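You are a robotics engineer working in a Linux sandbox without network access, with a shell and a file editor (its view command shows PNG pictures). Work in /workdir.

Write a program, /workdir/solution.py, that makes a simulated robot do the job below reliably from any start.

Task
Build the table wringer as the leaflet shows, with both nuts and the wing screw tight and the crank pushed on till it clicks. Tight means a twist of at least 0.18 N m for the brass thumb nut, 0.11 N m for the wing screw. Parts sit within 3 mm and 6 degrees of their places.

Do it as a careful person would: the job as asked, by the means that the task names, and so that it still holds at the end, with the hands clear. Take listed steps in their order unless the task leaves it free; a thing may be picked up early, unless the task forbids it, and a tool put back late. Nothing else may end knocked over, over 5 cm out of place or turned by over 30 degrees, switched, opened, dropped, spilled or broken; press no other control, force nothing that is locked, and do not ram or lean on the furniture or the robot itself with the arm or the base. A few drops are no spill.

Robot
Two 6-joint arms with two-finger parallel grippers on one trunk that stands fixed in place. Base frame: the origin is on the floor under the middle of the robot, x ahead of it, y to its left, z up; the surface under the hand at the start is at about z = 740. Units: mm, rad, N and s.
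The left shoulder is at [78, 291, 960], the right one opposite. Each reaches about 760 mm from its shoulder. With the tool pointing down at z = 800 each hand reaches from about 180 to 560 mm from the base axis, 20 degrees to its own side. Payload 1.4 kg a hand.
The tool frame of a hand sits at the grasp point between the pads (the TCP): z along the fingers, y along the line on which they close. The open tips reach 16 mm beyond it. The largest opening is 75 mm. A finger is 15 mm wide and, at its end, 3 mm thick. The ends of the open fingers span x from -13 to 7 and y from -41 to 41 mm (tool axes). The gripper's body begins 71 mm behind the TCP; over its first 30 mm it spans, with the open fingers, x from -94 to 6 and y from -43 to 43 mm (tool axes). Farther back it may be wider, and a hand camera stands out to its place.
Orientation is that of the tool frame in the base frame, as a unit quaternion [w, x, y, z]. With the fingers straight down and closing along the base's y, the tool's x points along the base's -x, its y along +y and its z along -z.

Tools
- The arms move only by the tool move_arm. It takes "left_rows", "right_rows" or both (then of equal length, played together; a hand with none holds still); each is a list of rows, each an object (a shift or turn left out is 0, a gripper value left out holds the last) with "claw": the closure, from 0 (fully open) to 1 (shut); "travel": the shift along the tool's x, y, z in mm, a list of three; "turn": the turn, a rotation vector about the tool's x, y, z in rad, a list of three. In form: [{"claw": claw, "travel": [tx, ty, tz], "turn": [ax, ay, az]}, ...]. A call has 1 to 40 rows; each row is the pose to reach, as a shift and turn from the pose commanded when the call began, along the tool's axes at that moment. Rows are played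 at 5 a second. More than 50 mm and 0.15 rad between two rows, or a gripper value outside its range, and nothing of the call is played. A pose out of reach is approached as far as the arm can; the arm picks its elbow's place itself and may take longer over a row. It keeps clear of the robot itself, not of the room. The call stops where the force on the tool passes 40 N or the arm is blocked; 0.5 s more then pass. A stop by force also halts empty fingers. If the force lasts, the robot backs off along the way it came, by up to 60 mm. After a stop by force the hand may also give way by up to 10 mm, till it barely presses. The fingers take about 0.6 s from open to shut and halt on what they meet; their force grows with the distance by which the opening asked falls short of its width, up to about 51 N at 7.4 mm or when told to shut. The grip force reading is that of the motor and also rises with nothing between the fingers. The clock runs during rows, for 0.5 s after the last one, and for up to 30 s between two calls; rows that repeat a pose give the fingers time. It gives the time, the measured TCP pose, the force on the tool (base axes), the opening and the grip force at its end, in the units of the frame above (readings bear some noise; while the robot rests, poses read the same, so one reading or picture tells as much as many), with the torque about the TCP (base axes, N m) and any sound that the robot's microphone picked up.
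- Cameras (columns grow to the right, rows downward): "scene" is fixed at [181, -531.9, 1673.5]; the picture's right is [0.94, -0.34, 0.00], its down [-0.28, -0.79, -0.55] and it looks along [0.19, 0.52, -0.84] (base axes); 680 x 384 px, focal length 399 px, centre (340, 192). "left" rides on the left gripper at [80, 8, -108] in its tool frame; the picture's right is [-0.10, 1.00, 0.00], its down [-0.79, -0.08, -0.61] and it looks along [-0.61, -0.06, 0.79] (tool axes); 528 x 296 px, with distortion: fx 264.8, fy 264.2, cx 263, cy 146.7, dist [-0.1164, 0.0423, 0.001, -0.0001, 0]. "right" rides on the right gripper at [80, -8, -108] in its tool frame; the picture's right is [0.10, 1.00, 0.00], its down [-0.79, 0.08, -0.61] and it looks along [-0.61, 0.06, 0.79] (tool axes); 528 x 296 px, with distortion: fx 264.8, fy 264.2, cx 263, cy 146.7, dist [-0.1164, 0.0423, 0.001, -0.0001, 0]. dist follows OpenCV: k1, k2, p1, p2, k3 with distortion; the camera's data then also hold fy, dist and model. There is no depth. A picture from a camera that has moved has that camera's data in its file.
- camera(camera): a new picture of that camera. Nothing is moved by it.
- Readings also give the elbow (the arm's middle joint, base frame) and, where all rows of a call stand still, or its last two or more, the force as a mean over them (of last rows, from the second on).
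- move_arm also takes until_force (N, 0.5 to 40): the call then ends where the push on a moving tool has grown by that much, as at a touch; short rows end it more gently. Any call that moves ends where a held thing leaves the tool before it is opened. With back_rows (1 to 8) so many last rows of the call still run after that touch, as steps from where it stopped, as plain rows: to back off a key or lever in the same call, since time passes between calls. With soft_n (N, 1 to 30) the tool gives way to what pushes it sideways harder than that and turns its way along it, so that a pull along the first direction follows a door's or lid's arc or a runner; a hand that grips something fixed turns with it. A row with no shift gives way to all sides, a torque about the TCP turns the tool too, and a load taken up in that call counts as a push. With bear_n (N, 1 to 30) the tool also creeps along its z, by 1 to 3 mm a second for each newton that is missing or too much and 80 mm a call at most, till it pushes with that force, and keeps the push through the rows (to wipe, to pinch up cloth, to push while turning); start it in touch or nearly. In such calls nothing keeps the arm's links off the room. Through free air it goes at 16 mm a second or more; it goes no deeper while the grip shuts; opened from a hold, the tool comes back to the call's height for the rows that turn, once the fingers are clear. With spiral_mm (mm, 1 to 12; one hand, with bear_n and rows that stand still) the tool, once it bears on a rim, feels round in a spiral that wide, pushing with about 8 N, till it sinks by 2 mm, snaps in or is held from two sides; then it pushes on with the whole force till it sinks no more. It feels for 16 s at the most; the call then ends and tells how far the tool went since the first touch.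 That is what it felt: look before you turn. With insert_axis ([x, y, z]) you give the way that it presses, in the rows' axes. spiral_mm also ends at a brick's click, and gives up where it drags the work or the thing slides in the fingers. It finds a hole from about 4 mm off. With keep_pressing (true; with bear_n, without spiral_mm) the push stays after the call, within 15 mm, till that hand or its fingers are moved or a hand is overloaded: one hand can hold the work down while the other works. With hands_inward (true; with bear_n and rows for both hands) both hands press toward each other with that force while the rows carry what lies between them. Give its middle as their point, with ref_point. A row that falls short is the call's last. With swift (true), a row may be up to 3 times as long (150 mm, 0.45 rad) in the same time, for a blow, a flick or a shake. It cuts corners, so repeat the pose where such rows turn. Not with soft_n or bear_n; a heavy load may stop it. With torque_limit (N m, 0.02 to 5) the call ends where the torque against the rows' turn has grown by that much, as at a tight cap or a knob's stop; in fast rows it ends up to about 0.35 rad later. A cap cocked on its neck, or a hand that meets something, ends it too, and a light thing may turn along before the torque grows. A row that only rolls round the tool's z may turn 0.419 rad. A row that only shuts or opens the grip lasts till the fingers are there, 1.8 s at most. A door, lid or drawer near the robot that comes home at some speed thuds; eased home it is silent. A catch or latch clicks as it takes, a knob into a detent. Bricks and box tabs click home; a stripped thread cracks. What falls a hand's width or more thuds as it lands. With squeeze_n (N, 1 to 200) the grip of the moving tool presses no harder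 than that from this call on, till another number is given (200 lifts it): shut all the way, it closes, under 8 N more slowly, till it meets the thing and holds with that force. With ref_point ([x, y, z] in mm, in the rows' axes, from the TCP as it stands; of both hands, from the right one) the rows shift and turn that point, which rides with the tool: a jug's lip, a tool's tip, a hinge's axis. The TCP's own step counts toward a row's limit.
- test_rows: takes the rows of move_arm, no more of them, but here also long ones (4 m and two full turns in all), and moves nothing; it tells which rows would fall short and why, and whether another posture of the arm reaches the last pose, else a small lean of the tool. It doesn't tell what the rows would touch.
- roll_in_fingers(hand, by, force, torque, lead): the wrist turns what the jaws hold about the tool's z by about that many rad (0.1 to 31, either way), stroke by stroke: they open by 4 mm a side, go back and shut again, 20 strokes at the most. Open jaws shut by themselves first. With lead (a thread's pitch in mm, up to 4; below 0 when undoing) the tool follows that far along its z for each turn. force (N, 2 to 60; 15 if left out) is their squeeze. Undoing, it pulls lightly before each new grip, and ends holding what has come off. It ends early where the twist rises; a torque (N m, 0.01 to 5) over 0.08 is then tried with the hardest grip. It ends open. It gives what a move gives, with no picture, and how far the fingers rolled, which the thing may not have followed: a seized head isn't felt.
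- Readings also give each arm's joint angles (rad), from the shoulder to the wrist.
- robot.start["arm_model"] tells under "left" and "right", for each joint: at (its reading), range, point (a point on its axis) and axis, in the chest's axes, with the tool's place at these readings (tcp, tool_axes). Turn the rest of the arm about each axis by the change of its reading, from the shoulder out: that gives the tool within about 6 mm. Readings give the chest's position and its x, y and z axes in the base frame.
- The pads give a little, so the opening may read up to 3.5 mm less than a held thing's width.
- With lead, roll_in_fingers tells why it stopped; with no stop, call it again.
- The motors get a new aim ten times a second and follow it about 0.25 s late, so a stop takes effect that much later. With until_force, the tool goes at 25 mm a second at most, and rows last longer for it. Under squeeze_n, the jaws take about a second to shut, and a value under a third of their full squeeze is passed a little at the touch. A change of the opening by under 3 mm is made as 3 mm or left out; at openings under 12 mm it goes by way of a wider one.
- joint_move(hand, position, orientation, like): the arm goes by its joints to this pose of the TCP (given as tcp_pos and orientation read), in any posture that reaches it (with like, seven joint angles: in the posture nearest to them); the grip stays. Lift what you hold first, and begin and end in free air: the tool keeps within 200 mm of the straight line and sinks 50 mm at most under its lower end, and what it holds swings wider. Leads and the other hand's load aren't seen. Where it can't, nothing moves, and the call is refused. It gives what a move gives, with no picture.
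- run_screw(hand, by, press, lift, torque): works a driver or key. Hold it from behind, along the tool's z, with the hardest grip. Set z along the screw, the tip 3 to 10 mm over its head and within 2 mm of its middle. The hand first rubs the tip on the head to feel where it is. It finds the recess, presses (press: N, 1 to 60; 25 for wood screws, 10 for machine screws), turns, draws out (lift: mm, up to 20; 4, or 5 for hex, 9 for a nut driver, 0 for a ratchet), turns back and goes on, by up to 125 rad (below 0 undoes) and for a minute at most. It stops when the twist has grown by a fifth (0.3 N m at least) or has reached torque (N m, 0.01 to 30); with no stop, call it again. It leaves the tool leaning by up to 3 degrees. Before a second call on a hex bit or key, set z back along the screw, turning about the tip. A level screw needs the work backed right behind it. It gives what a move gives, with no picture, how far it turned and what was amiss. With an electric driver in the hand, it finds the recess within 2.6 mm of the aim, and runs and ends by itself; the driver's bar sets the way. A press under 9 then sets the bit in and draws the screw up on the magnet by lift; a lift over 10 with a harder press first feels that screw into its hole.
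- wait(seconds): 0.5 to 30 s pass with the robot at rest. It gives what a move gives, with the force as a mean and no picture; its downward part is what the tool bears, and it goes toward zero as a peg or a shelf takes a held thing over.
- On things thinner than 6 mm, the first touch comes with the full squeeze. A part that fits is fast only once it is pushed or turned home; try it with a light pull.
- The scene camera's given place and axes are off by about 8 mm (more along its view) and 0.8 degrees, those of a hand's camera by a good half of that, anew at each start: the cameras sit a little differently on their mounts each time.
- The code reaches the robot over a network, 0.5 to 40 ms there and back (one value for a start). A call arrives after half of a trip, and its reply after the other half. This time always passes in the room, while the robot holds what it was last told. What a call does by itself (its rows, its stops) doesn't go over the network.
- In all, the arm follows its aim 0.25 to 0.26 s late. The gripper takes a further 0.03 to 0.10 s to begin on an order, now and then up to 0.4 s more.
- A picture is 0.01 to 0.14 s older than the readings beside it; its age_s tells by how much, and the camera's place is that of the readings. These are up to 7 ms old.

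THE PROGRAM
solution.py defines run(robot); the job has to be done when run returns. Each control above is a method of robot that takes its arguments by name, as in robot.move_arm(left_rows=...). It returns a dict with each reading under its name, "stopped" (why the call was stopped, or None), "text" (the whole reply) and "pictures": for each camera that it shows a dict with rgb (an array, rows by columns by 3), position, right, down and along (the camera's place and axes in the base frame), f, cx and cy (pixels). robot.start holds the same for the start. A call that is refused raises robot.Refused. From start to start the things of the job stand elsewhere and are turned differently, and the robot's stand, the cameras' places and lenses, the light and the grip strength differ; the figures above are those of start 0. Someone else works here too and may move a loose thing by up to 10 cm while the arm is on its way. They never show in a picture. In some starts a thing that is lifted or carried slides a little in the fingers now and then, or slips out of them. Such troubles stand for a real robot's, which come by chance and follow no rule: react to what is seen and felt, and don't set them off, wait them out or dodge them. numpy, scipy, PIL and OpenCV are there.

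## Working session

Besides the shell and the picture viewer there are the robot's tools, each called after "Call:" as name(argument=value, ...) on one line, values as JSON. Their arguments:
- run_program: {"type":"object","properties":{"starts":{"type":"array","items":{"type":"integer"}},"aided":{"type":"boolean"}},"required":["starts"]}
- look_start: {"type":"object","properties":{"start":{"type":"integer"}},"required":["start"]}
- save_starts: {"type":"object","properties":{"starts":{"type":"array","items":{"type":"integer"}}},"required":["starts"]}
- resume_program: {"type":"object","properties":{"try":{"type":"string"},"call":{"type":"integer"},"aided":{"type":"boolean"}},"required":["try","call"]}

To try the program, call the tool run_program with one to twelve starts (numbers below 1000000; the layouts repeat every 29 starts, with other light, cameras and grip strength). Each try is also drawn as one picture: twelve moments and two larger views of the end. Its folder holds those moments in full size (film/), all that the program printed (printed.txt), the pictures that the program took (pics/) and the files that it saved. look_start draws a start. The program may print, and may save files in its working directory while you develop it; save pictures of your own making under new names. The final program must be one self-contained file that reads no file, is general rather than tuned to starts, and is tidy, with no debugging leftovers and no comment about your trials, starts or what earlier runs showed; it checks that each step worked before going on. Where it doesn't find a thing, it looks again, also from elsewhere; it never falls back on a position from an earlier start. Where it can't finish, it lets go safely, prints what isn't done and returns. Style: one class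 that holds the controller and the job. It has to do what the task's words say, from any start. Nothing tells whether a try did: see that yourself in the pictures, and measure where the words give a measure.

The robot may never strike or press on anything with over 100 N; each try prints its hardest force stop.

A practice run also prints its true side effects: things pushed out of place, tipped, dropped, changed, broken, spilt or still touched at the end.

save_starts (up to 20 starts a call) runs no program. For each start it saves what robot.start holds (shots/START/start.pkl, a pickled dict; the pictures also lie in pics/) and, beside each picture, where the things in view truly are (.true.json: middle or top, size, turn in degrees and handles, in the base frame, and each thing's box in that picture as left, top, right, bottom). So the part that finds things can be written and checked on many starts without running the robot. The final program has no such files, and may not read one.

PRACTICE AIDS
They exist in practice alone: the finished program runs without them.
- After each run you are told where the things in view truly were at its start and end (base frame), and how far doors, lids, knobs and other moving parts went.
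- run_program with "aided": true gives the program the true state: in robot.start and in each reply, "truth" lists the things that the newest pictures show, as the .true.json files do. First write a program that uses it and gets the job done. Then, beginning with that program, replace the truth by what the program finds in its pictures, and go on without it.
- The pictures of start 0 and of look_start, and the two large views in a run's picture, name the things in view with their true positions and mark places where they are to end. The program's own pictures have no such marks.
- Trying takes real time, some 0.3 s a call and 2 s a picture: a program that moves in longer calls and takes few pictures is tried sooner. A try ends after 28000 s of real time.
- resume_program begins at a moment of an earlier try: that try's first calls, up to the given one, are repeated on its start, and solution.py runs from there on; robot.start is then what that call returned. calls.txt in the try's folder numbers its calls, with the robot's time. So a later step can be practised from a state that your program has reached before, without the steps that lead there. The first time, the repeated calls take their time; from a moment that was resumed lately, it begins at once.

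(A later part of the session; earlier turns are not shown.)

```bash
cd /workdir; cat src/m_walk.py src/a_head.py src/c_arm.py
```

```text
    # -- bringing the frame within reach --------------------------------------------------------

    def suits(self, pose):
        """Whether the pan and the rollers, from where they lie, can be brought to a frame at a pose."""
        kept, gaps = (self.things, self.frame), self.gaps_round_frame(pose, WORK_ZONE)
        staying = [thing for thing, gap in zip(self.things, gaps) if gap > 0 and thing is not self.frame]
        self.frame = thing_at("frame", pose)
        self.things = [self.frame] + staying
        try:
            for (spot,), thing in product((STEPS[0], STEPS[2], STEPS[3]), staying):
                if thing.kind == spot.kind and not (self.movable(thing) and self.pick_cost(thing) > POOR):
                    legs = self.plan(thing, self.seating(spot), direct=not self.movable(thing))
                    if max(leg.cost for leg in legs) > POOR:
                        return False
            return True
        except Setback:
            return False
        finally:
            self.things, self.frame = kept

    def stranded(self, pose):
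        """The things that the frame would screen off at a pose; None if it can't be built there."""
        kept, screened = (self.things, self.frame), []
        self.frame = thing_at("frame", pose)
        self.things = [self.frame] + [thing for thing in self.things if thing.kind in FIXTURES]
        try:
            for spot in (spot for step in STEPS for spot in step):
                part = thing_at(spot.kind, pose @ spot.pose)
                self.things.append(part)
                costs = self.rate(part, self.seating(spot)).rated
                if (costs.min() > 5.5 or (spot.kind in THREADS and not self.turning(part, spot))
                        or (spot.kind == "crank" and not self.pushing(part, spot))):
                    return None
                if spot.kind == "board" and not any(
                        (costs + self.rate(part, place).rated).min() < 9.5 for place in self.perches(part)):
                    return None
                screened += [thing for thing in kept[0] if thing.kind == spot.kind
                             and norm((thing.pose - pose)[:2, 3]) < 330 and not self.handy(thing)]
        finally:
            self.things, self.frame = kept
        return screened if all(map(self.movable, screened)) and self.suits(pose) else None

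    @staticmethod
    def movable(thing):
        """Whether a thing may be set down elsewhere; a roller might roll away."""
        return thing.kind in GRIPS and "roller" not in thing.kind

    def gaps_round_frame(self, poses, zone):
        """How far each of the things lies outside a zone of the frame at each of some poses."""
        gaps = []
        for thing in self.things:
            points = apply(thing.pose, thing.model.points)
            points = points[points[:, 2] < TABLE + 60]
            if thing is self.frame or thing.lost or not len(points):
                gaps.append(np.full(poses.shape[:-2], FAR))
            else:
                points = points[np.unique((points[:, :2] / 15).round(), True, axis=0)[1]]
                gaps.append(outside(apply(inv(poses), points), zone).min(-1))
        return np.stack(gaps, -1)

    def least_gaps(self):
        """How near the frame may come to each thing."""
        return np.minimum(self.gaps_round_frame(self.frame.pose, FOOTPRINT) - 4, 16)

    @staticmethod
    def cheek_tools(poses, end, grips):
        """Tool poses that hold one end of the frame, for each of its poses and each grip."""
        return (poses @ spin("z", (end < 0) * np.pi))[..., None, :, :] @ grips.poses

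    def walks(self, stations):
        """Series of swings that end at one of some stations, the cheapest first."""
        fixed = np.array([not self.movable(thing) for thing in self.things])
        least, crowds = self.least_gaps(), self.gaps_round_frame(stations, WORK_ZONE) <= 0
        ends, angles = grid(SIGNS, np.r_[-50:0:5, 5:51:5] * DEG)
        motions = swinging(ends[:, None], angles[:, None], np.linspace(0, 1, 5))
        moves = [k for k in range(len(ends)) if self.swing_grip(ends[k], angles[k])]
        poses, paths = self.frame.pose[None], np.zeros((1, 0), int)
        touched, found = np.zeros((1, len(fixed)), bool), []
        while len(poses) and paths.shape[1] + 3 < min([walk.cost for walk in found] + [12]):
            node, move = grid(range(len(poses)), range(len(ends)) if paths.size else moves)
            new = poses[node] @ motions[move, -1]
            misses = apart(new, stations)
            ahead = np.float32((~touched * 1.0) @ (crowds * (1 + 50 * fixed)).T + touched.sum(1)[:, None])
            best, miss = np.argsort((misses / 100 + ahead[node]).min(1)), misses.min(1)
            cells = np.c_[new[:, :2, 3] / (8 + 12 * (miss[:, None] > 100)), yaw_of(new) / 0.08]
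            best = best[np.sort(np.unique(cells[best].round(), True, axis=0)[1])][:600]
            sweeps = poses[node[best], None] @ motions[move[best]]
            hit = self.gaps_round_frame(sweeps[:, 1:], FOOTPRINT).min(1) < least
            brink = apply_planes(self.table, apply(sweeps, CHEEKS))
            good = ~hit[:, fixed].any(1) & (brink < np.maximum(brink[:, :1] + 3, -25)).all((1, 2))
            tools = [self.cheek_tools(sweeps[good, ::2], ends[move[best[good]], None], grips)
                     for grips in CHEEK_GRIPS]
            tools = shift(0, 0, HEAVE) @ np.concatenate(tools, 2)
            good[good] = np.max([inverse(hand, tools)[1].min(1) for hand in HANDS], (0, 2)) > 0.2
            best = best[good]
            poses, paths = new[best], np.c_[paths[node[best]], move[best]]
            touched = touched[node[best]] | hit[good]
            there = np.flatnonzero(miss[best] < 40)
            for k, hit in zip(there, self.gaps_round_frame(poses[there], WORK_ZONE) <= 0):
                if not hit[fixed].any():
                    found.append(Record(
                        swings=list(zip(ends[paths[k]], angles[paths[k]])), pose=poses[k],
                        in_way=[self.things[i] for i in np.flatnonzero(touched[k] | hit)],
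                        cost=paths.shape[1] + (touched[k] | hit).sum() + miss[best[k]] / 15))
        return sorted(found, key=lambda walk: walk.cost)

    def swing_grip(self, end, angle):
        """The hand, the grip and its width that suit a swing best; None if there is none."""
        poses, choices = self.frame.pose @ swinging(end, angle, np.linspace(0, 1, 5)), []
        for hand, grips in product(HANDS, CHEEK_GRIPS):
            tools = self.cheek_tools(poses, end, grips)
            ends = self.backed(tools[[0, -1]], 60)
            margin = self.reach(hand, np.r_[shift(0, 0, HEAVE) @ tools, ends]).min(0)
            for k in np.flatnonzero(margin > 0.1):
                opening = min(grips.width + 24, OPEN)
                way = np.array([self.backed(tools[0, k], mm) for mm in (0, 20, 40, 60)])
                gap = min(self.clearance(hand, way, opening, alone=True).min(),
                          self.clearance(hand, tools[:, k], opening, [self.frame], alone=True).min())
                if gap > 4:
                    choices.append((min(margin[k], 0.35) - abs(grips.tilts[k]) / 250 + min(gap, 10) / 50,
                                    hand, inv(poses[0]) @ tools[0, k], grips.width))
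        return max(choices, key=lambda choice: choice[0])[1:] if choices else None

    def heave(self, hand, poses, end, grip):
        """Carries one end of the frame along a way, making up for what the arm gives under it."""
        tools = shift(0, 0, HEAVE) @ poses @ grip

        def lag(k):
            miss = (tools[k] - self.tool(hand))[:3, 3]
            tipping = 0.6 * (HEAVE - miss[2]) * end * poses[k, :3, 0]
            return (miss - tipping) * (1, 1, 0)

        if self.move(hand, tools[0], 6, hold=1):
            lead = lag(0)
            if self.move(hand, shift(lead) @ tools, 12):
                self.move(hand, shift(lead + np.clip(lag(-1), -12, 12)) @ tools[-1], 6)

    def swing(self, end, angle, hand, grip, width):
        """Lifts one end of the frame a little and swings it round the other."""
        opening = min(width + 24, OPEN)
        self.travel(hand, self.backed(self.frame.pose @ grip, 60), opening)
        self.settle(hand)
        if not self.anchor(self.look(hand)):
            self.refind_frame()
            return
        tool = self.frame.pose @ grip
        self.move(hand, self.backed(tool, 16), 12, hold=0)
        self.approach(hand, tool, 2.5, 1)
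        self.set_fingers(hand, 0)
        held = inv(self.tool(hand)) @ self.frame.pose
        if width - 4 < self.width(hand) < width + 6:
            self.heave(hand, self.frame.pose @ swinging(end, angle, np.linspace(0, 1, 9)), end, grip)
            rise = self.tool(hand)[2, 3] - tool[2, 3]
            self.play(hand, self.line(self.order[hand], [shift(0, 0, -rise - 6) @ self.order[hand]], 4))
        self.relax(hand)
        pose = self.tool(hand) @ held
        self.frame.pose = flat(*pose[:2, 3], yaw_of(pose))
        self.doubt(self.frame, 7, 0.06)
        self.set_fingers(hand, opening)
        self.settle(hand)
        self.move(hand, self.backed(self.truly(hand, self.order[hand]), np.array([[15], [60]])), [6, 14])
        if not self.anchor(self.look(hand)):
            self.refind_frame()

    def refind_frame(self):
        """Looks at the frame from elsewhere."""
        points = apply(self.frame.pose, self.frame.model.points[::10])
        for attempt in range(4):
            self.loosen(self.frame, 8 + 4 * attempt, 0.06)
            if self.anchor(self.look_at(points)):
                return
        raise Setback("the frame is not where it should be")

    def parking(self, thing, walk):
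        """A place where the frame will not come, and from which a thing can be fetched later."""
        sweep, pose = [], self.frame.pose
        for end, angle in walk.swings:
            sweep += list(pose @ swinging(end, angle, np.linspace(0, 1, 5)))
            pose = sweep[-1]
        zones = [(np.array(sweep + [pose]), FOOTPRINT), (pose[None], WORK_ZONE)]
        start, best = self.rate(thing, self.source(thing)), (POOR + 6, None)
        for room, spacing in ((22, 30), (12, 15)):
            poses, gap = self.free_spots(thing, zones, room, spacing)
            xy = apply(poses, thing.model.middle)[:, :2]
            spans = np.min([abs(norm(xy - shoulder(hand)[:2]) - 330) for hand in HANDS], 0)
            wish = spans + 0.25 * norm(xy - thing.pose[:2, 3]) - 3 * np.minimum(gap, 40)
            for k in np.argsort(wish)[:30]:
                place, kept = self.resting(thing, poses[k]), self.frame.pose
                self.frame.pose = pose
                later = self.rate(thing, place).rated.min()
                self.frame.pose = kept
                cost = min((self.rate(thing, place).rated + start.rated).min(), 6) + later
                best = min(best, (cost, place), key=lambda b: b[0])
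                if cost < 1.5:
                    break
            if best[0] < 5:
                break
        return best[1]

    def has_room(self, walk):
        """Whether all that is in the way of a walk can be put elsewhere."""
        kept = [thing.pose for thing in walk.in_way]
        try:
            for thing in walk.in_way:
                place = self.parking(thing, walk)
                if place is None:
                    return False
                thing.pose = place.pose
            return True
        finally:
            for thing, pose in zip(walk.in_way, kept):
                thing.pose = pose

    def next_walk(self):
        """The best walk for the frame, which may be none at all, with the things in its way."""
        def options():
            gaps = self.gaps_round_frame(self.frame.pose, WORK_ZONE)
            near = [thing for thing, gap in zip(self.things, gaps) if gap <= 0 and self.movable(thing)]
            yield Record(swings=[], pose=self.frame.pose, in_way=near)
            stations = STATIONS[apply_planes(self.table, apply(STATIONS, CHEEKS)).max(1) < -25]
            for _ in range(6):
                walks = self.walks(stations) if len(stations) else []
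                for _ in range(5):
                    if walks:
                        yield walks[0]
                        tried = walks[0].pose[None]
                        walks = [walk for walk in walks if apart(tried, walk.pose[None]) > 25]
                        stations = stations[apart(tried, stations)[0] > 50]

        for walk in options():
            screened = self.stranded(walk.pose)
            if screened is not None:
                things = list({id(thing): thing for thing in walk.in_way + screened}.values())
                walk.in_way = sorted(filter(self.handy, things), key=lambda thing: -thing.model.radius)
                if walk.swings:
                    sweep = self.frame.pose @ swinging(*walk.swings[0], np.linspace(0.25, 1, 4))
                    hit = self.gaps_round_frame(sweep, FOOTPRINT).min(0) < self.least_gaps()
                    things = [self.things[k] for k in np.flatnonzero(hit)]
                if all(any(thing is other for other in walk.in_way) for thing in things):
                    if self.has_room(walk):
                        return walk
        raise Setback("no way is found to bring the frame within reach")

    def place_frame(self):
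        """Walks the frame, like a cupboard, to where both arms can work on it."""
        for _ in range(16):
            walk = self.next_walk()
            for thing in walk.in_way:
                place = self.parking(thing, walk)
                if place is None:
                    raise Setback(f"there is no room for the {thing.kind}")
                self.set_down(thing, place, place.poses[self.bring(thing, place).last])
            if not walk.swings:
                return
            grip = self.swing_grip(*walk.swings[0])
            if grip:
                self.swing(*walk.swings[0], *grip)
        raise Setback("the frame does not come within reach")

"""Builds the table wringer with two soft arms and their hand cameras.

Every part has a solid model. Models are fitted to the edges in the pictures, and one Kalman
filter keeps both the places of the things and the errors of the arms. Grips and paths are
chosen by checking reach and clearance against the same models. Units are mm, rad, N and s.
"""
import re
from contextlib import suppress
from functools import lru_cache
from itertools import product
from types import SimpleNamespace as Record

import cv2
import numpy as np
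from scipy.ndimage import map_coordinates
from scipy.sparse.csgraph import dijkstra
from scipy.spatial.transform import Rotation

DEG = np.pi / 180
TABLE = 740.0
HANDS = ("left", "right")
SIDE = {"left": 1, "right": -1}
OTHER = {"left": "right", "right": "left"}
OPEN = 75.0


class Setback(Exception):
    """A step went wrong, and may be tried again."""


# ---------------------------------------------------------------------------------------------
# The arm. Its six angles are: turret, shoulder, elbow, wrist pitch, wrist yaw and roll.

DOWN = np.diag([-1.0, 1.0, -1.0, 1.0])
WRIST_TO_TCP = np.array([-44.0, 0.0, -166.3])
UPPER_ARM, FOREARM, FOREARM_BEND = 264.0, np.hypot(245, 60), np.arctan2(60, 245)
LINK_MASSES = ((1.3, (0, 0, 140)), (1.0, (130, 0, 50)), (0.45, (10, 0, -55)),
               (0.4, (0, 0, -20)), (0.7, (-10, 0, -90)))

# The errors of an arm that the filter estimates, and how large they may be at first.
OFFSET, LOCAL, FLEX, STAND, TOOL = (slice(0, 6), slice(6, 12), slice(12, 16), slice(16, 21),
                                    slice(21, 26))
ARM_SPREAD = np.r_[np.array([1.2, 1.2, 1.2, 2.2, 2.2, 2.2]) * DEG, [0.1 * DEG] * 6,
                   np.array([0.1, 0.1, 0.3, 0.5]) * DEG, [7, 7, 5, 0.7 * DEG, 0.7 * DEG],
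                   [1, 1, 1, 0.2 * DEG, 0.2 * DEG]]
ARM_USUAL = np.r_[np.zeros(12), np.array([0.05, 0.05, 0.3, 1.0]) * DEG, np.zeros(10)]


def shoulder(hand):
    return np.array([60.0, 300.0 * SIDE[hand], 960.0])


def links(hand, q):
    """The poses of the five links beyond the turret."""
    q = np.moveaxis(q, -1, 0)
    upper = shift(shoulder(hand)) @ spin("z", q[0]) @ shift(20, 0, 0) @ spin("y", q[1])
    fore = upper @ shift(0, 0, UPPER_ARM) @ spin("y", q[2] - np.pi / 2)
    pitch = fore @ shift(245, 0, 60) @ spin("y", q[3] - np.pi / 2)
    yaw = pitch @ shift(0, 0, -74) @ spin("x", q[4])
    return [upper, fore, pitch, yaw, yaw @ spin("z", q[5])]


def forward(hand, q):
    return links(hand, q)[-1] @ shift(WRIST_TO_TCP) @ DOWN


def inverse(hand, T):
    """The angles for a tool pose, and how far they stay from their limits (below 0: too far)."""
    M = (T @ DOWN)[..., :3, :3]
    wrist = T[..., :3, 3] - M @ WRIST_TO_TCP - shoulder(hand)
    turret = np.arctan2(wrist[..., 1], wrist[..., 0])
    N = spin("z", -turret)[..., :3, :3] @ M
    yaw = -np.arcsin(np.clip(N[..., 1, 2], -1, 1))
    lean = np.arctan2(N[..., 0, 2], N[..., 2, 2])
    roll = np.arctan2(N[..., 1, 0], N[..., 1, 1])
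    out = norm(wrist[..., :2]) - 20 + 74 * np.sin(lean)
    up = wrist[..., 2] + 74 * np.cos(lean)
    span = np.hypot(out, up)
    bend = np.arccos(np.clip((span ** 2 - UPPER_ARM ** 2 - FOREARM ** 2)
                             / (2 * UPPER_ARM * FOREARM), -1, 1))
    lift = np.arctan2(out, up) - np.arctan2(FOREARM * np.sin(bend),
                                            UPPER_ARM + FOREARM * np.cos(bend))
    elbow = bend + FOREARM_BEND
    pitch = lean + np.pi - lift - elbow
    margin = np.min([1.536 - abs(pitch), 1.536 - abs(yaw), 2.059 - abs(roll), lift + 1.2,
                     2.059 - lift, 2.9 - elbow, 1.7 - abs(turret),
                     (UPPER_ARM + FOREARM - span) / 150], 0)
    return np.stack([turret, lift, elbow, pitch, yaw, roll], -1), margin


def joint_span(a, b):
    """Roughly how far the hand goes between two postures."""
    return norm((a - b) * (330, 330, 300, 200, 170, 120))


def true_tool(hand, q, errors):
    """Where the tool truly is when the joints read q."""
    frames = links(hand, q)
    torques = []
    for joint, axis in enumerate((1, 1, 1, 0)):
        lever = sum(mass * (apply(T, centre) - frames[joint][..., :3, 3])
                    for T, (mass, centre) in zip(frames[joint:], LINK_MASSES[joint:]))
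        torques.append((np.cross(lever, [0, 0, -9.81e-3]) * frames[joint][..., :3, axis]).sum(-1))
    bent = q + errors[..., OFFSET] + errors[..., LOCAL]
    bent[..., 1:5] += errors[..., FLEX] * np.stack(torques, -1)
    none = np.zeros(errors.shape[:-1] + (1,))
    stand = about(shoulder(hand), twist(np.concatenate([errors[..., STAND], none], -1)))
    return stand @ forward(hand, bent) @ twist(np.concatenate([errors[..., TOOL], none], -1))


def pointing(hand, x, y, z, yaw, tilt):
    """A tool pose; y and the yaw (degrees) count toward the hand's own side."""
    return flat(x, y * SIDE[hand], yaw * SIDE[hand] * DEG, z) @ spin("y", -tilt * DEG) @ DOWN


PARKED = {hand: pointing(hand, 220, 520, 1020, 40, 10) for hand in HANDS}

# Cuts through a finger: place along the tool's z, reach along its -x, thickness.
FINGER = np.array([(16, -4.5, 2.8), (1, -17, 5.3), (-12, -29, 7.5), (-30, -48, 14.5),
                   (-50, -90, 23), (-65, -94, 29)])
FINGER_BACK = 6.5
CAMERA_MOUNT = {"left": (79.8, 7.9, -108.2, -0.4969, -0.5472, 1.602),
                "right": (79.8, -7.8, -107.0, -0.5339, -0.4835, 1.4159)}


def finger_cuts(width, side):
    """The four corners of each cut through one finger."""
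    return np.array([[(x, side * (width / 2 + y), z) for x in (reach, FINGER_BACK) for y in (0, t)]
                     for z, reach, t in FINGER])


@lru_cache(None)
def hand_balls(hand, width):
    """The hand as balls (x, y, z, radius) in the tool's axes."""
    balls = []
    for z in (14.6, 10, 5, 0, -5, -11, -17, -24, -31, -39, -48, -56):
        reach, thick = (np.interp(-z, -FINGER[:, 0], FINGER[:, k]) for k in (1, 2))
        r = min(thick / 2, 9)
        for x in np.linspace(reach + r, FINGER_BACK - r, int((FINGER_BACK - reach) / (r + 2)) + 1):
            for y in {r, thick - r}:
                balls += [(x, side * (width / 2 + y), z, r) for side in (1, -1)]
    balls += [(x, y, z, 9) for x in np.linspace(-85, -2, 7) for y in np.linspace(-40, 40, 7)
              for z in (-66, -78)]
    balls += [(-44, 0, z, 33) for z in (-105, -130, -155, -180)]
    eye = 8 * SIDE[hand]
    balls += [(x, eye * x / 80, -117, 9) for x in (0, 15, 30, 45, 60, 72)]
    balls.append((87, eye, -117, 21))
    return np.array(balls)


# Balls round the forearm and the wrist: link, centre and radius.
ARM_BALLS = [(1, (x, 0, 60), 38) for x in (40, 90, 140, 195, 245)] + [
    (2, (0, 0, -35), 36), (2, (0, 0, -74), 36), (2, (35, 0, -74), 33), (2, (62, 0, -74), 33)]
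```

```bash
cd /workdir; cat src/fz_grips.py; cat dev/hooks.py dev/s10.py mk.sh mkfinal.sh
```

```text
# ---------------------------------------------------------------------------------------------
# How each part may be gripped, and where it belongs.

def grips(points, yaws, tilts, width, depths=(9,), leans=(0,), best=10):
    """Tool poses in a part's axes that pinch it at a depth beyond the TCP; angles in degrees."""
    k, yaw, tilt, lean, depth = grid(range(len(points)), yaws, tilts, leans, depths)
    at = np.array(points, float)[k]
    poses = (shift(at) @ spin("z", yaw * DEG) @ spin("x", lean * DEG) @ spin("y", -tilt * DEG)
             @ DOWN @ shift(0, 0, -depth))
    return Record(poses=poses, width=width, tilts=tilt, leans=lean, costs=(
        ((tilt - best) / 45) ** 2 + (at[:, 0] / 50) ** 2 + abs(lean) / 30 + (depth - depths[0]) / 4))


def joined(*sets):
    return Record(width=sets[0].width, **{key: np.concatenate([vars(one)[key] for one in sets])
                                          for key in ("poses", "tilts", "leans", "costs")})


def clear_of_crank(choice, opening, back=0):
    """Those of some tool poses at which the fingers, drawn back along x, are clear of the crank."""
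    balls = hand_balls("left", opening)
    centres = apply(shift(back, 0, 0) @ choice.poses, balls[:, :3])
    gaps = distance(SHAPES["crank"], centres.reshape(-1, 3)).reshape(len(centres), -1) - balls[:, 3]
    return Record(**{key: value[gaps.min(1) > 2] if np.ndim(value) else value
                     for key, value in vars(choice).items()})


def pushes():
    """Tool poses in the crank's axes that put the edge of the shut fingertips on the end of its hub."""
    side, slope, roll = grid(np.arange(-120, 121, 20), np.arange(15, 76, 10), np.arange(0, 360, 30))
    turns = spin("x", side * DEG) @ spin("z", -slope * DEG) @ spin("y", -90 * DEG) @ spin("z", roll * DEG)
    tips = (1, 0, 16) - np.clip(4 * turns[:, 0, :3], -1, 1) * (5.5, 2.8, 0)
    return clear_of_crank(Record(poses=shift(21.4, 0, 0) @ turns @ shift(-tips), costs=slope / 60), 0, 4)


PUSHES = pushes()
TILTS = (-30, -20, -10, 0, 10, 20, 30, 38, 45)
ROLLER_GRIPS = grips([(x, 0, 0) for x in (-40, -20, 0, 20, 40)], (0, 180), TILTS[1:], 44, (4, 9, 12))
GRIPS = {
    "pan": grips([(x, 48.6, 13) for x in (-43, -20, 0, 20, 43)], (0, 180), TILTS[1:], 2.7),
    "bearing": grips([(0, 0, 15)], (90,), TILTS, 25.2, best=0),
    "wooden roller": ROLLER_GRIPS,
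    "top roller": ROLLER_GRIPS,
    "block": grips([(0, 0, 21)], (90,), TILTS, 24.8),
    "spring": grips([(0, 0, 19)], (0,), TILTS, 12, (6,)),
    "beam": grips([(x, 0, 12) for x in (-20, 0, 20)], (0,), TILTS, 54, (7,)),
    "collar": grips([(0, 0, 10.5)], (0,), TILTS[1:], 19, (9.5,)),
    "nut": grips([(0, 0, 13)], (0,), TILTS[1:], 26.7, (7,)),
    "screw": grips([(0, 0, 51.5)], (90,), (-90, -70, -50, -42, 0, 42, 50, 70, 90), 49, (12,), best=0),
    "board": joined(
        grips([(x, 0, 10.5) for x in (-40, -20, 0, 20, 40)], (0,), TILTS[1:], 50, (9.5,)),
        *(grips([(x, 0, 6) for x in (-15, 0, 15)], (0,), (0, 15, 30, 45), 50, (depth,), (-lean, lean))
          for lean, depth in ((25, 2), (32, -1)))),
    "guide": grips([(0, 0, 15)], (0,), TILTS, 20.2, (7,)),
    "crank": clear_of_crank(grips([(15.4, y, 0) for y in range(21, 42, 4)], (90, -90),
                                  (-45, -38) + TILTS + (50,), 7.5, (9, 12)), 16),
}


def tugs(points, opening, depths=(7, 10, 13)):
    return grips(points, range(0, 360, 15), (-30, -20, -10, 0, 15, 30, 40, 45, 49, 52, 55),
                 opening, depths)


def ring(radius, z):
    return [(0, 0, z), (radius, 0, z), (-radius, 0, z), (0, radius, z), (0, -radius, z)]


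# Rough holds on things as they lie, for those that are out of the reach of all proper grips. The
# flat ones are not pinched, but drawn along under the fingertips.
TUGS = {
    "pan": tugs([(x, y, 13) for s in SIGNS for x, y in ((87.5 * s, 0), (0, 48.6 * s))], 30),
    "bearing": tugs(ring(5, 13), 52), "block": tugs(ring(5, 20), 52), "nut": tugs(ring(4, 13), 45),
    "collar": tugs(ring(3, 10), 38), "guide": tugs(ring(3, 16), 40),
    "spring": tugs([(x, 0, 12) for x in (-45, 0, 45)], 34, (10, 13)),
    "screw": tugs([(0, 10, 7.8), (0, -8, 7.8)], 74, (11, 13)),
    "crank": tugs([(10, 0, 12), (15, 30, 12), (45, 60, 12)], 48),
    "beam": tugs([(x, y, 23) for x in (-70, -30, 30, 70) for y in (-15, 0, 15)], 24, (16,)),
    "board": tugs([(x, y, 19) for x in (-40, -20, 0, 20, 40) for y in (-14, 0, 14)], 24, (16,)),
}
FLAT_THINGS = ("beam", "board")
# What a grip costs that is only a last resort.
POOR = 10

# The motions that leave a part as it was.
HALF_TURNS, ANY_TURN = spin("z", np.array([0, np.pi])), spin("z", np.arange(24) * 15 * DEG)
ROLLS = spin("x", np.array([0, -9, 9, -17, 17, -24, 24, -31, 31]) * DEG)
ALIKE = {"wooden roller": ROLLS, "top roller": ROLLS, "crank": np.eye(4)[None],
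         "collar": ANY_TURN, "nut": ANY_TURN, "guide": ANY_TURN}


def seat(kind, x, y, z, touches, free, drops=(0,), rest=0, bias=0, axis=(0, 0, 1)):
    """A part's place in the frame. It may catch at the heights `touches`, is clear of all at the
    height `free`, and may be let go `drops` above its place and `bias` along x from it; a thread
    holds it up by `rest`."""
    level = np.dot((x, y, z), axis)
    return Record(kind=kind, pose=shift(x, y, z) @ spin("x", -90 * DEG * axis[0]), drops=drops,
                  touches=np.subtract(touches, level), free=free - level, rest=rest,
                  bias=np.array([bias, 0, 0]), axis=np.array(axis, float))


STEPS = [
    [seat("pan", 0, 0, 12, (173, 116, 86, 35), 232, (0, 8, 16, 25))],
    [seat("bearing", 100 * s, 0, 56, (173,), 226, (20, 30, 40, 50, 60, 70), bias=s) for s in SIGNS],
    [seat("wooden roller", 0, 0, 78, (179, 99), 232, (0, 8))],
    [seat("top roller", 0, 0, 122, (179,), 232)],
    [seat("block", 100 * s, 0, 122, (173, 165), 226, (12, 18, 26), bias=s) for s in SIGNS],
    [seat("spring", 0, 0, 142, (173, 148), 222)],
    [seat("beam", 0, 0, 173, (217.5,), 232)],
    [seat("collar", *stud, 189, (217.5,), 232) for stud in STUDS],
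    [seat("nut", *stud, 201, (217.5,), 232, rest=9) for stud in STUDS],
    [seat("screw", 0, 0, 162, (193.1,), 208, rest=12)],
    [seat("board", 0, PIN_Y, 86, (97,), 112), seat("board", 0, -PIN_Y, 86, (116,), 131)],
    [seat("guide", PIN_X * s, -PIN_Y, 98, (116,), 131) for s in SIGNS],
    [seat("crank", 118.5, 0, 78, (138,), 160, axis=(1, 0, 0))],
]
# Shifts across the way in, for further tries at a part that catches.
ASIDES = ((0, 0), (0, 0), (2.5, 0), (-2.5, 0))
# Where a threaded part is pinched to be turned, the angle after which it looks the same to the
# fingers, and the twist (N m) to which it is brought.
PITCH = 1.25
THREADS = {"nut": Record(height=13, depth=7, opening=42, sector=5 * DEG, twist=0.3),
           "screw": Record(height=51.5, depth=7, opening=64, sector=90 * DEG, twist=0.2)}

# The frame is too heavy to be carried or dragged, but one end of it can be lifted and swung round.
# From these stations (x, yaw and a range of y) the arms reach all of its seats.
STATIONS = np.array([flat(x, y, yaw * DEG) for x, yaws, first, last in (
    (350, (35, 215), -140, 10), (350, (46, 226), -140, 120), (350, (55, 235), -180, 220),
    (364, (28,), -130, 240), (378, (34, 214), -130, 10), (378, (45, 225), -180, 240),
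    (378, (55, 64, 235, 244), -180, 70), (406, (35, 215), 30, 240), (406, (46, 226), -180, 10),
    (406, (57, 237), -180, 70), (436, (50, 230), -200, -150), (436, (35, 215), 130, 240))
    for yaw in yaws for y in range(first, last + 1, 25)])
CHEEKS = np.array([(100.0, 0, 0), (-100.0, 0, 0)])
CHEEK_GRIPS = (grips([(100, 17 * s, 158) for s in SIGNS], (90, -90), (0, 20, 35), 15),
               grips([(100, 0, 158)], (0, 180), (0, 20, 35), 53.2))
HEAVE = 30
FOOTPRINT, WORK_ZONE = (-124.6, 115, 69.3), (-155, 205, 100)
FIXTURES = ("leaflet", "cradle", "holder")


def apart(poses, others):
    """For two stacks of the frame's poses, how far its two cheeks have to go from one to the other."""
    a, b = ((apply(T, CHEEKS) @ (1, 1j, 0)).astype("c8") for T in (poses, others))
    return abs(a[:, None, 0] - b[:, 0]) + abs(a[:, None, 1] - b[:, 1])


def swinging(end, angle, shares):
    """The frame's motion while one end swings; it turns on the leading corner of the other."""
    x, y = np.where(end > 0, FOOTPRINT[0], FOOTPRINT[1]), 55 * end * np.sign(angle)
    return about(np.stack([x, y, 0 * x], -1), spin("z", angle * shares))


def thing_at(kind, pose):
    return Record(kind=kind, model=SHAPES[kind], pose=pose, hand=None, seat=None, sits=False,
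                  lost=False, unsure=False)


# The things to be found, the larger ones first, and the first views of each hand.
GROUPS = [{"beam": 1, "pan": 1, "wooden roller": 1, "spring": 1}, {"top roller": 1},
          {"board": 2, "crank": 1},
          {"holder": 1, "screw": 1, "block": 2, "bearing": 2, "nut": 2, "guide": 2, "collar": 2}]
VIEWS = [(240, 480, 1020, 20, 3), (330, 480, 1060, 15, 15), (330, 400, 1025, 85, 0),
         (330, 200, 1025, 60, 0), (330, 120, 1060, -15, 15), (240, 130, 1020, -20, 3),
         (330, 330, 1025, -80, 0), (300, 520, 1020, -60, 0)]


CELLS = np.stack(grid(np.arange(170, 730, 20), np.arange(-720, 721, 20), TABLE + 8), 1)
# development hooks, appended to the concatenated source
import pickle as _pk, time as _t, os as _os, traceback as _tb, glob as _glob
np.set_printoptions(suppress=True,precision=1,linewidth=200)
class _Count:
    def __init__(s,r,n): s._r=r; s.n=n; s.Refused=r.Refused; s.start=r.start; s.truth=None
    def __getattr__(s,k):
        f=getattr(s._r,k)
        def g(**a):
            s.n+=1; r=f(**a); s.truth=r.get('truth') or s.truth; return r
        return g
class _P(_pk.Pickler):
    def persistent_id(s,o):
        if isinstance(o,Record):
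            for k,m in SHAPES.items():
                if o is m: return k
            for i,st in enumerate(STEPS):
                for j,m in enumerate(st):
                    if o is m: return (i,j)
class _U(_pk.Unpickler):
    def persistent_load(s,k): return SHAPES[k] if isinstance(k,str) else STEPS[k[0]][k[1]]
def LOG(*a):
    with open('log.txt','a') as f: print(*a,file=f)
def dd(T): v=untwist(T); return f'{v[:3]} {v[3:]/DEG}'
class Dev(Wringer):
    def __init__(s,robot,ck=None):
        s.npic=0; s.last=None
        if ck:
            s.__dict__.update(_U(open(ck,'rb')).load()); s.robot=_Count(robot,s.n); s.npic=0; s.__dict__.setdefault('clicked',False); s.__dict__.setdefault('mishaps',{h:[] for h in HANDS})
            for t in s.things: t.__dict__.setdefault('sits',bool(t.seat)); t.__dict__.setdefault('unsure',False)
        else: super().__init__(_Count(robot,0))
        s.t0=_t.process_time()
    def log(s,*a): LOG(f"{s.robot.n} {s.reply['time']:.0f}s",*a)
    def ck(s,name):
        s.n=s.robot.n; d={k:v for k,v in s.__dict__.items() if k not in('robot','last')}; d['reply']={k:v for k,v in s.reply.items() if k not in('pictures',)}
        _P(open(f'ck{s.n:04d}_{name}.pkl','wb')).dump(d); s.log('CK',name,f'cpu {_t.process_time()-s.t0:.0f}')
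    def call(s,c,**a):
        r=super().call(c,**a); t=r['text']
        if r['stopped'] or c!='move_arm' or 'reach' in t or 'hear' in t or 'sound' in t.lower(): s.log('  >',c,'|',' '.join(l for l in t.split('\n') if not l.startswith(('left_','right_','chest','time:','left j','right j')))[:260])
        return r
    def flush(s):
        pic=s.last
        if pic is None: return
        s.last=None; im=cv2.resize((255*(pic.rgb/255.)**.8).astype('u1'),None,fx=2,fy=2,interpolation=cv2.INTER_CUBIC)
        for f in pic.fits:
            if f.count:
                for u,ok in zip(f.uv,f.edges.found): cv2.circle(im,tuple((((u+.5)*2-.5)*16).astype(int)),12,(0,255,255) if ok else (255,0,255),-1,cv2.LINE_AA,4)
        cv2.putText(im,f'{pic.n} {pic.hand}',(4,20),0,.6,(255,0,255),2); _os.makedirs('ov',exist_ok=True); cv2.imwrite(f'ov/{pic.n:04d}.jpg',im[...,::-1],[1,90])
        _P(open(f'ov/{pic.n:04d}.pkl','wb')).dump(dict(pic={**{k:v for k,v in vars(pic).items() if k not in('odds','fits','rgb')},'rgb':pic.rgb.astype('u1')},state=pic.state))
    def snap(s): 
        import copy
        return dict(things=[copy.copy(t) for t in s.things],errors=copy.deepcopy(s.errors),cov=s.cov.astype('f4'),mount=s.mount,seen_at=dict(s.seen_at),truth=s.robot.truth)
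    def look(s,h):
        s.flush(); p=super().look(h); p.fits=[]; p.n=s.robot.n; p.state=s.snap(); s.last=p; return p
    def note(s,pic,f):
        if f.count: f.uv=project(pic,apply(f.T,f.edges.points)); pic.fits.append(f)
    def measure(s,pic,th,*a,**k):
        T0=inv(s.eye(pic))@th.pose; f=super().measure(pic,th,*a,**k); s.note(pic,f)
        if s.table is not None: s.log(f'  meas {pic.n} {th.kind} share {f.share:.2f} n {f.count:.0f} sur {f.surprise:.0f} {"" if f.good else "BAD"}',dd(inv(T0)@f.T))
        return f
    def check_load(s,h,pic,*a,**k):
        th=s.load[h]; g=th.gripped; f=super().check_load(h,pic,*a,**k); s.note(pic,f); s.log(f'  load {pic.n} {th.kind} share {f.share:.2f} n {f.count:.0f} w {s.width(h)}',dd(th.held@inv(g))); return f
    def plan(s,th,goal,*a,**k):
        t=_t.process_time(); L=super().plan(th,goal,*a,**k); g=GRIPS[th.kind]
        for l in L:
            k=norm((g.poses-l.grip).reshape(-1,16)).argmin(); s.log(f'PLAN {th.kind} {l.hand} cost {l.cost:.1f} tilt {g.tilts[k]} lean {g.leans[k]} at',apply(l.grip,[0,0,9]),l.start.pose[:3,3],'->',l.end.poses[l.last][:3,3],f'cpu {_t.process_time()-t:.1f}')
        return L
    def approach(s,h,T,*a,**k):
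        n=s.robot.n; r=super().approach(h,T,*a,**k); s.log(f'  appr calls {s.robot.n-n} miss',(s.tool(h)-T)[:3,3],'F',s.reply[h+'_force']); return r
    def route(s,h,g,*a,**k):
        t=_t.process_time(); r=super().route(h,g,*a,**k); t=_t.process_time()-t
        if t>1 or r is None: s.log(f'  route cpu {t:.1f} rows',None if r is None else len(r))
        return r
    def swing(s,e,a,h,g,w):
        want=s.frame.pose@swinging(e,a,1.); s.log('SWING',e,round(a/DEG),h,w,dd(g)); super().swing(e,a,h,g,w); s.log('  frame',s.frame.pose[:2,3],round(yaw_of(s.frame.pose)/DEG),'miss',dd(inv(want)@s.frame.pose)); s.ck('swing')
    def walks(s,*b):
        W=super().walks(*b); s.log('walks',len(W),*[(round(float(w.cost),1),[(int(e),round(a/DEG)) for e,a in w.swings],[t.kind for t in w.in_way],w.pose[:2,3].round(),round(yaw_of(w.pose)/DEG)) for w in W[:1]]); return W
    def move(s,h,*a,**k):
        r=super().move(h,*a,**k)
        if getattr(s,'verb',0): s.log('    mv',dd(inv(s.order[h])@s.reading(h)),'dz',round((s.reading(h)-s.order[h])[2,3],1),'F',s.reply[h+'_force'],s.reply[h+'_torque'],s.width(h))
        return r
    def gauge(s,pic,th,hs):
        global seek
        o=seek; F=[]
        def sk(*a,**k): F.append(o(*a,**k)); return F[-1]
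        seek=sk; h=super().gauge(pic,th,hs); seek=o
        f=max(F,key=lambda f:f.share*(f.count>=12)); s.note(pic,f)
        s.log(f'  GAUGE {pic.n} {th.kind}',h,' '.join(f'{f.share:.2f}/{f.count:.0f}' for f in F[:5]),untwist(inv(s.frame.pose@th.seat.pose)@s.eye(pic)@f.T)[3:]/DEG); return h
    def advance(s,leg,*a,**k):
        r=super().advance(leg,*a,**k); s.trace=getattr(s,'trace',[])+[s.offset(leg)]; return r
    def creep(s,leg,ax,mm,*a,**k):
        s.trace=[s.offset(leg)]; r=super().creep(leg,ax,mm,*a,**k); s.log(f'  creep to {mm:.1f}',r,' '.join('%.1f,%.1f,%.1f'%tuple(o) for o in s.trace[:1]+s.trace[1:][-5:]),'F',s.reply[leg.hand+'_force']); return r
    def feel(s,leg,*a,**k): o=s.offset(leg); r=super().feel(leg,*a,**k); s.log('  FEEL',r,o,s.offset(leg),s.reply[leg.hand+'_force']); return r
    def recover(s):
        if any(s.load.values()) or any(t.lost for t in s.things): s.log('RECOVER')
        super().recover()
    def set_fingers(s,h,o,**k):
        if k.get('squeeze_n')==200: s.log('    end of stroke tq',s.reply[h+'_torque'][2],'F',s.reply[h+'_force'],s.width(h))
        super().set_fingers(h,o,**k)
        if o==0 and not k: s.log('  shut',s.width(h),s.reply[h+'_force'])
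    def install(s,sp):
        s.log('INSTALL',sp.kind,sp.pose[:3,3])
        try: super().install(sp)
        except Setback as e: s.log('SETBACK',e); raise
        s.ck(sp.kind.replace(' ','')); s.done=getattr(s,'done',0)+1
    def job(s,upto=99):
        if s.frame is None: s.learn_cameras(); s.survey(); s.ck('survey')
        if not any(t.seat for t in s.things): s.persist(s.place_frame); s.ck('placed')
        L=[sp for st in STEPS for sp in st]; n=sum(bool(t.seat) for t in s.things)
        for sp in L[n-getattr(s,'redo',0):upto]: s.persist(s.install,sp)
        s.log('DONE'); s.withdraw(); print('BUILT')
    def dump(s):
        for t in s.things: s.log('   ',t.kind,apply(t.pose,t.model.middle),round(yaw_of(t.pose)/DEG),'lost' if t.lost else '')
def run(robot):
    ck=None
    if robot.start['time']>0: ck=min(CK,key=lambda f:abs(_U(open(f,'rb')).load()['reply']['time']-robot.start['time']))
    assert ck or robot.start['time']==0
    s=Dev(robot,ck)
    try: script(s)
    except Exception: LOG(_tb.format_exc()); print('CRASH',_tb.format_exc().strip().split(chr(10))[-1]); s.ck('crash')
    s.flush()
def script(s): s.job()
#!/bin/bash
# mk.sh script.py [checkpoints]
cd /workdir; cat src/[a-y]*.py > solution.py; echo >> solution.py; cat dev/hooks.py >> solution.py
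S=$1; shift; echo -n "CK=[" >> solution.py; for c in "$@"; do echo -n "'$(ls /workdir/runs/$c*)'," >> solution.py; done; echo "]" >> solution.py
cat $S >> solution.py; python3 -m py_compile solution.py && grep -n "^CK=" solution.py
#!/bin/bash
cd /workdir; cat src/[a-z]*.py > solution.py; python3 -m py_compile solution.py && wc -l solution.py
```

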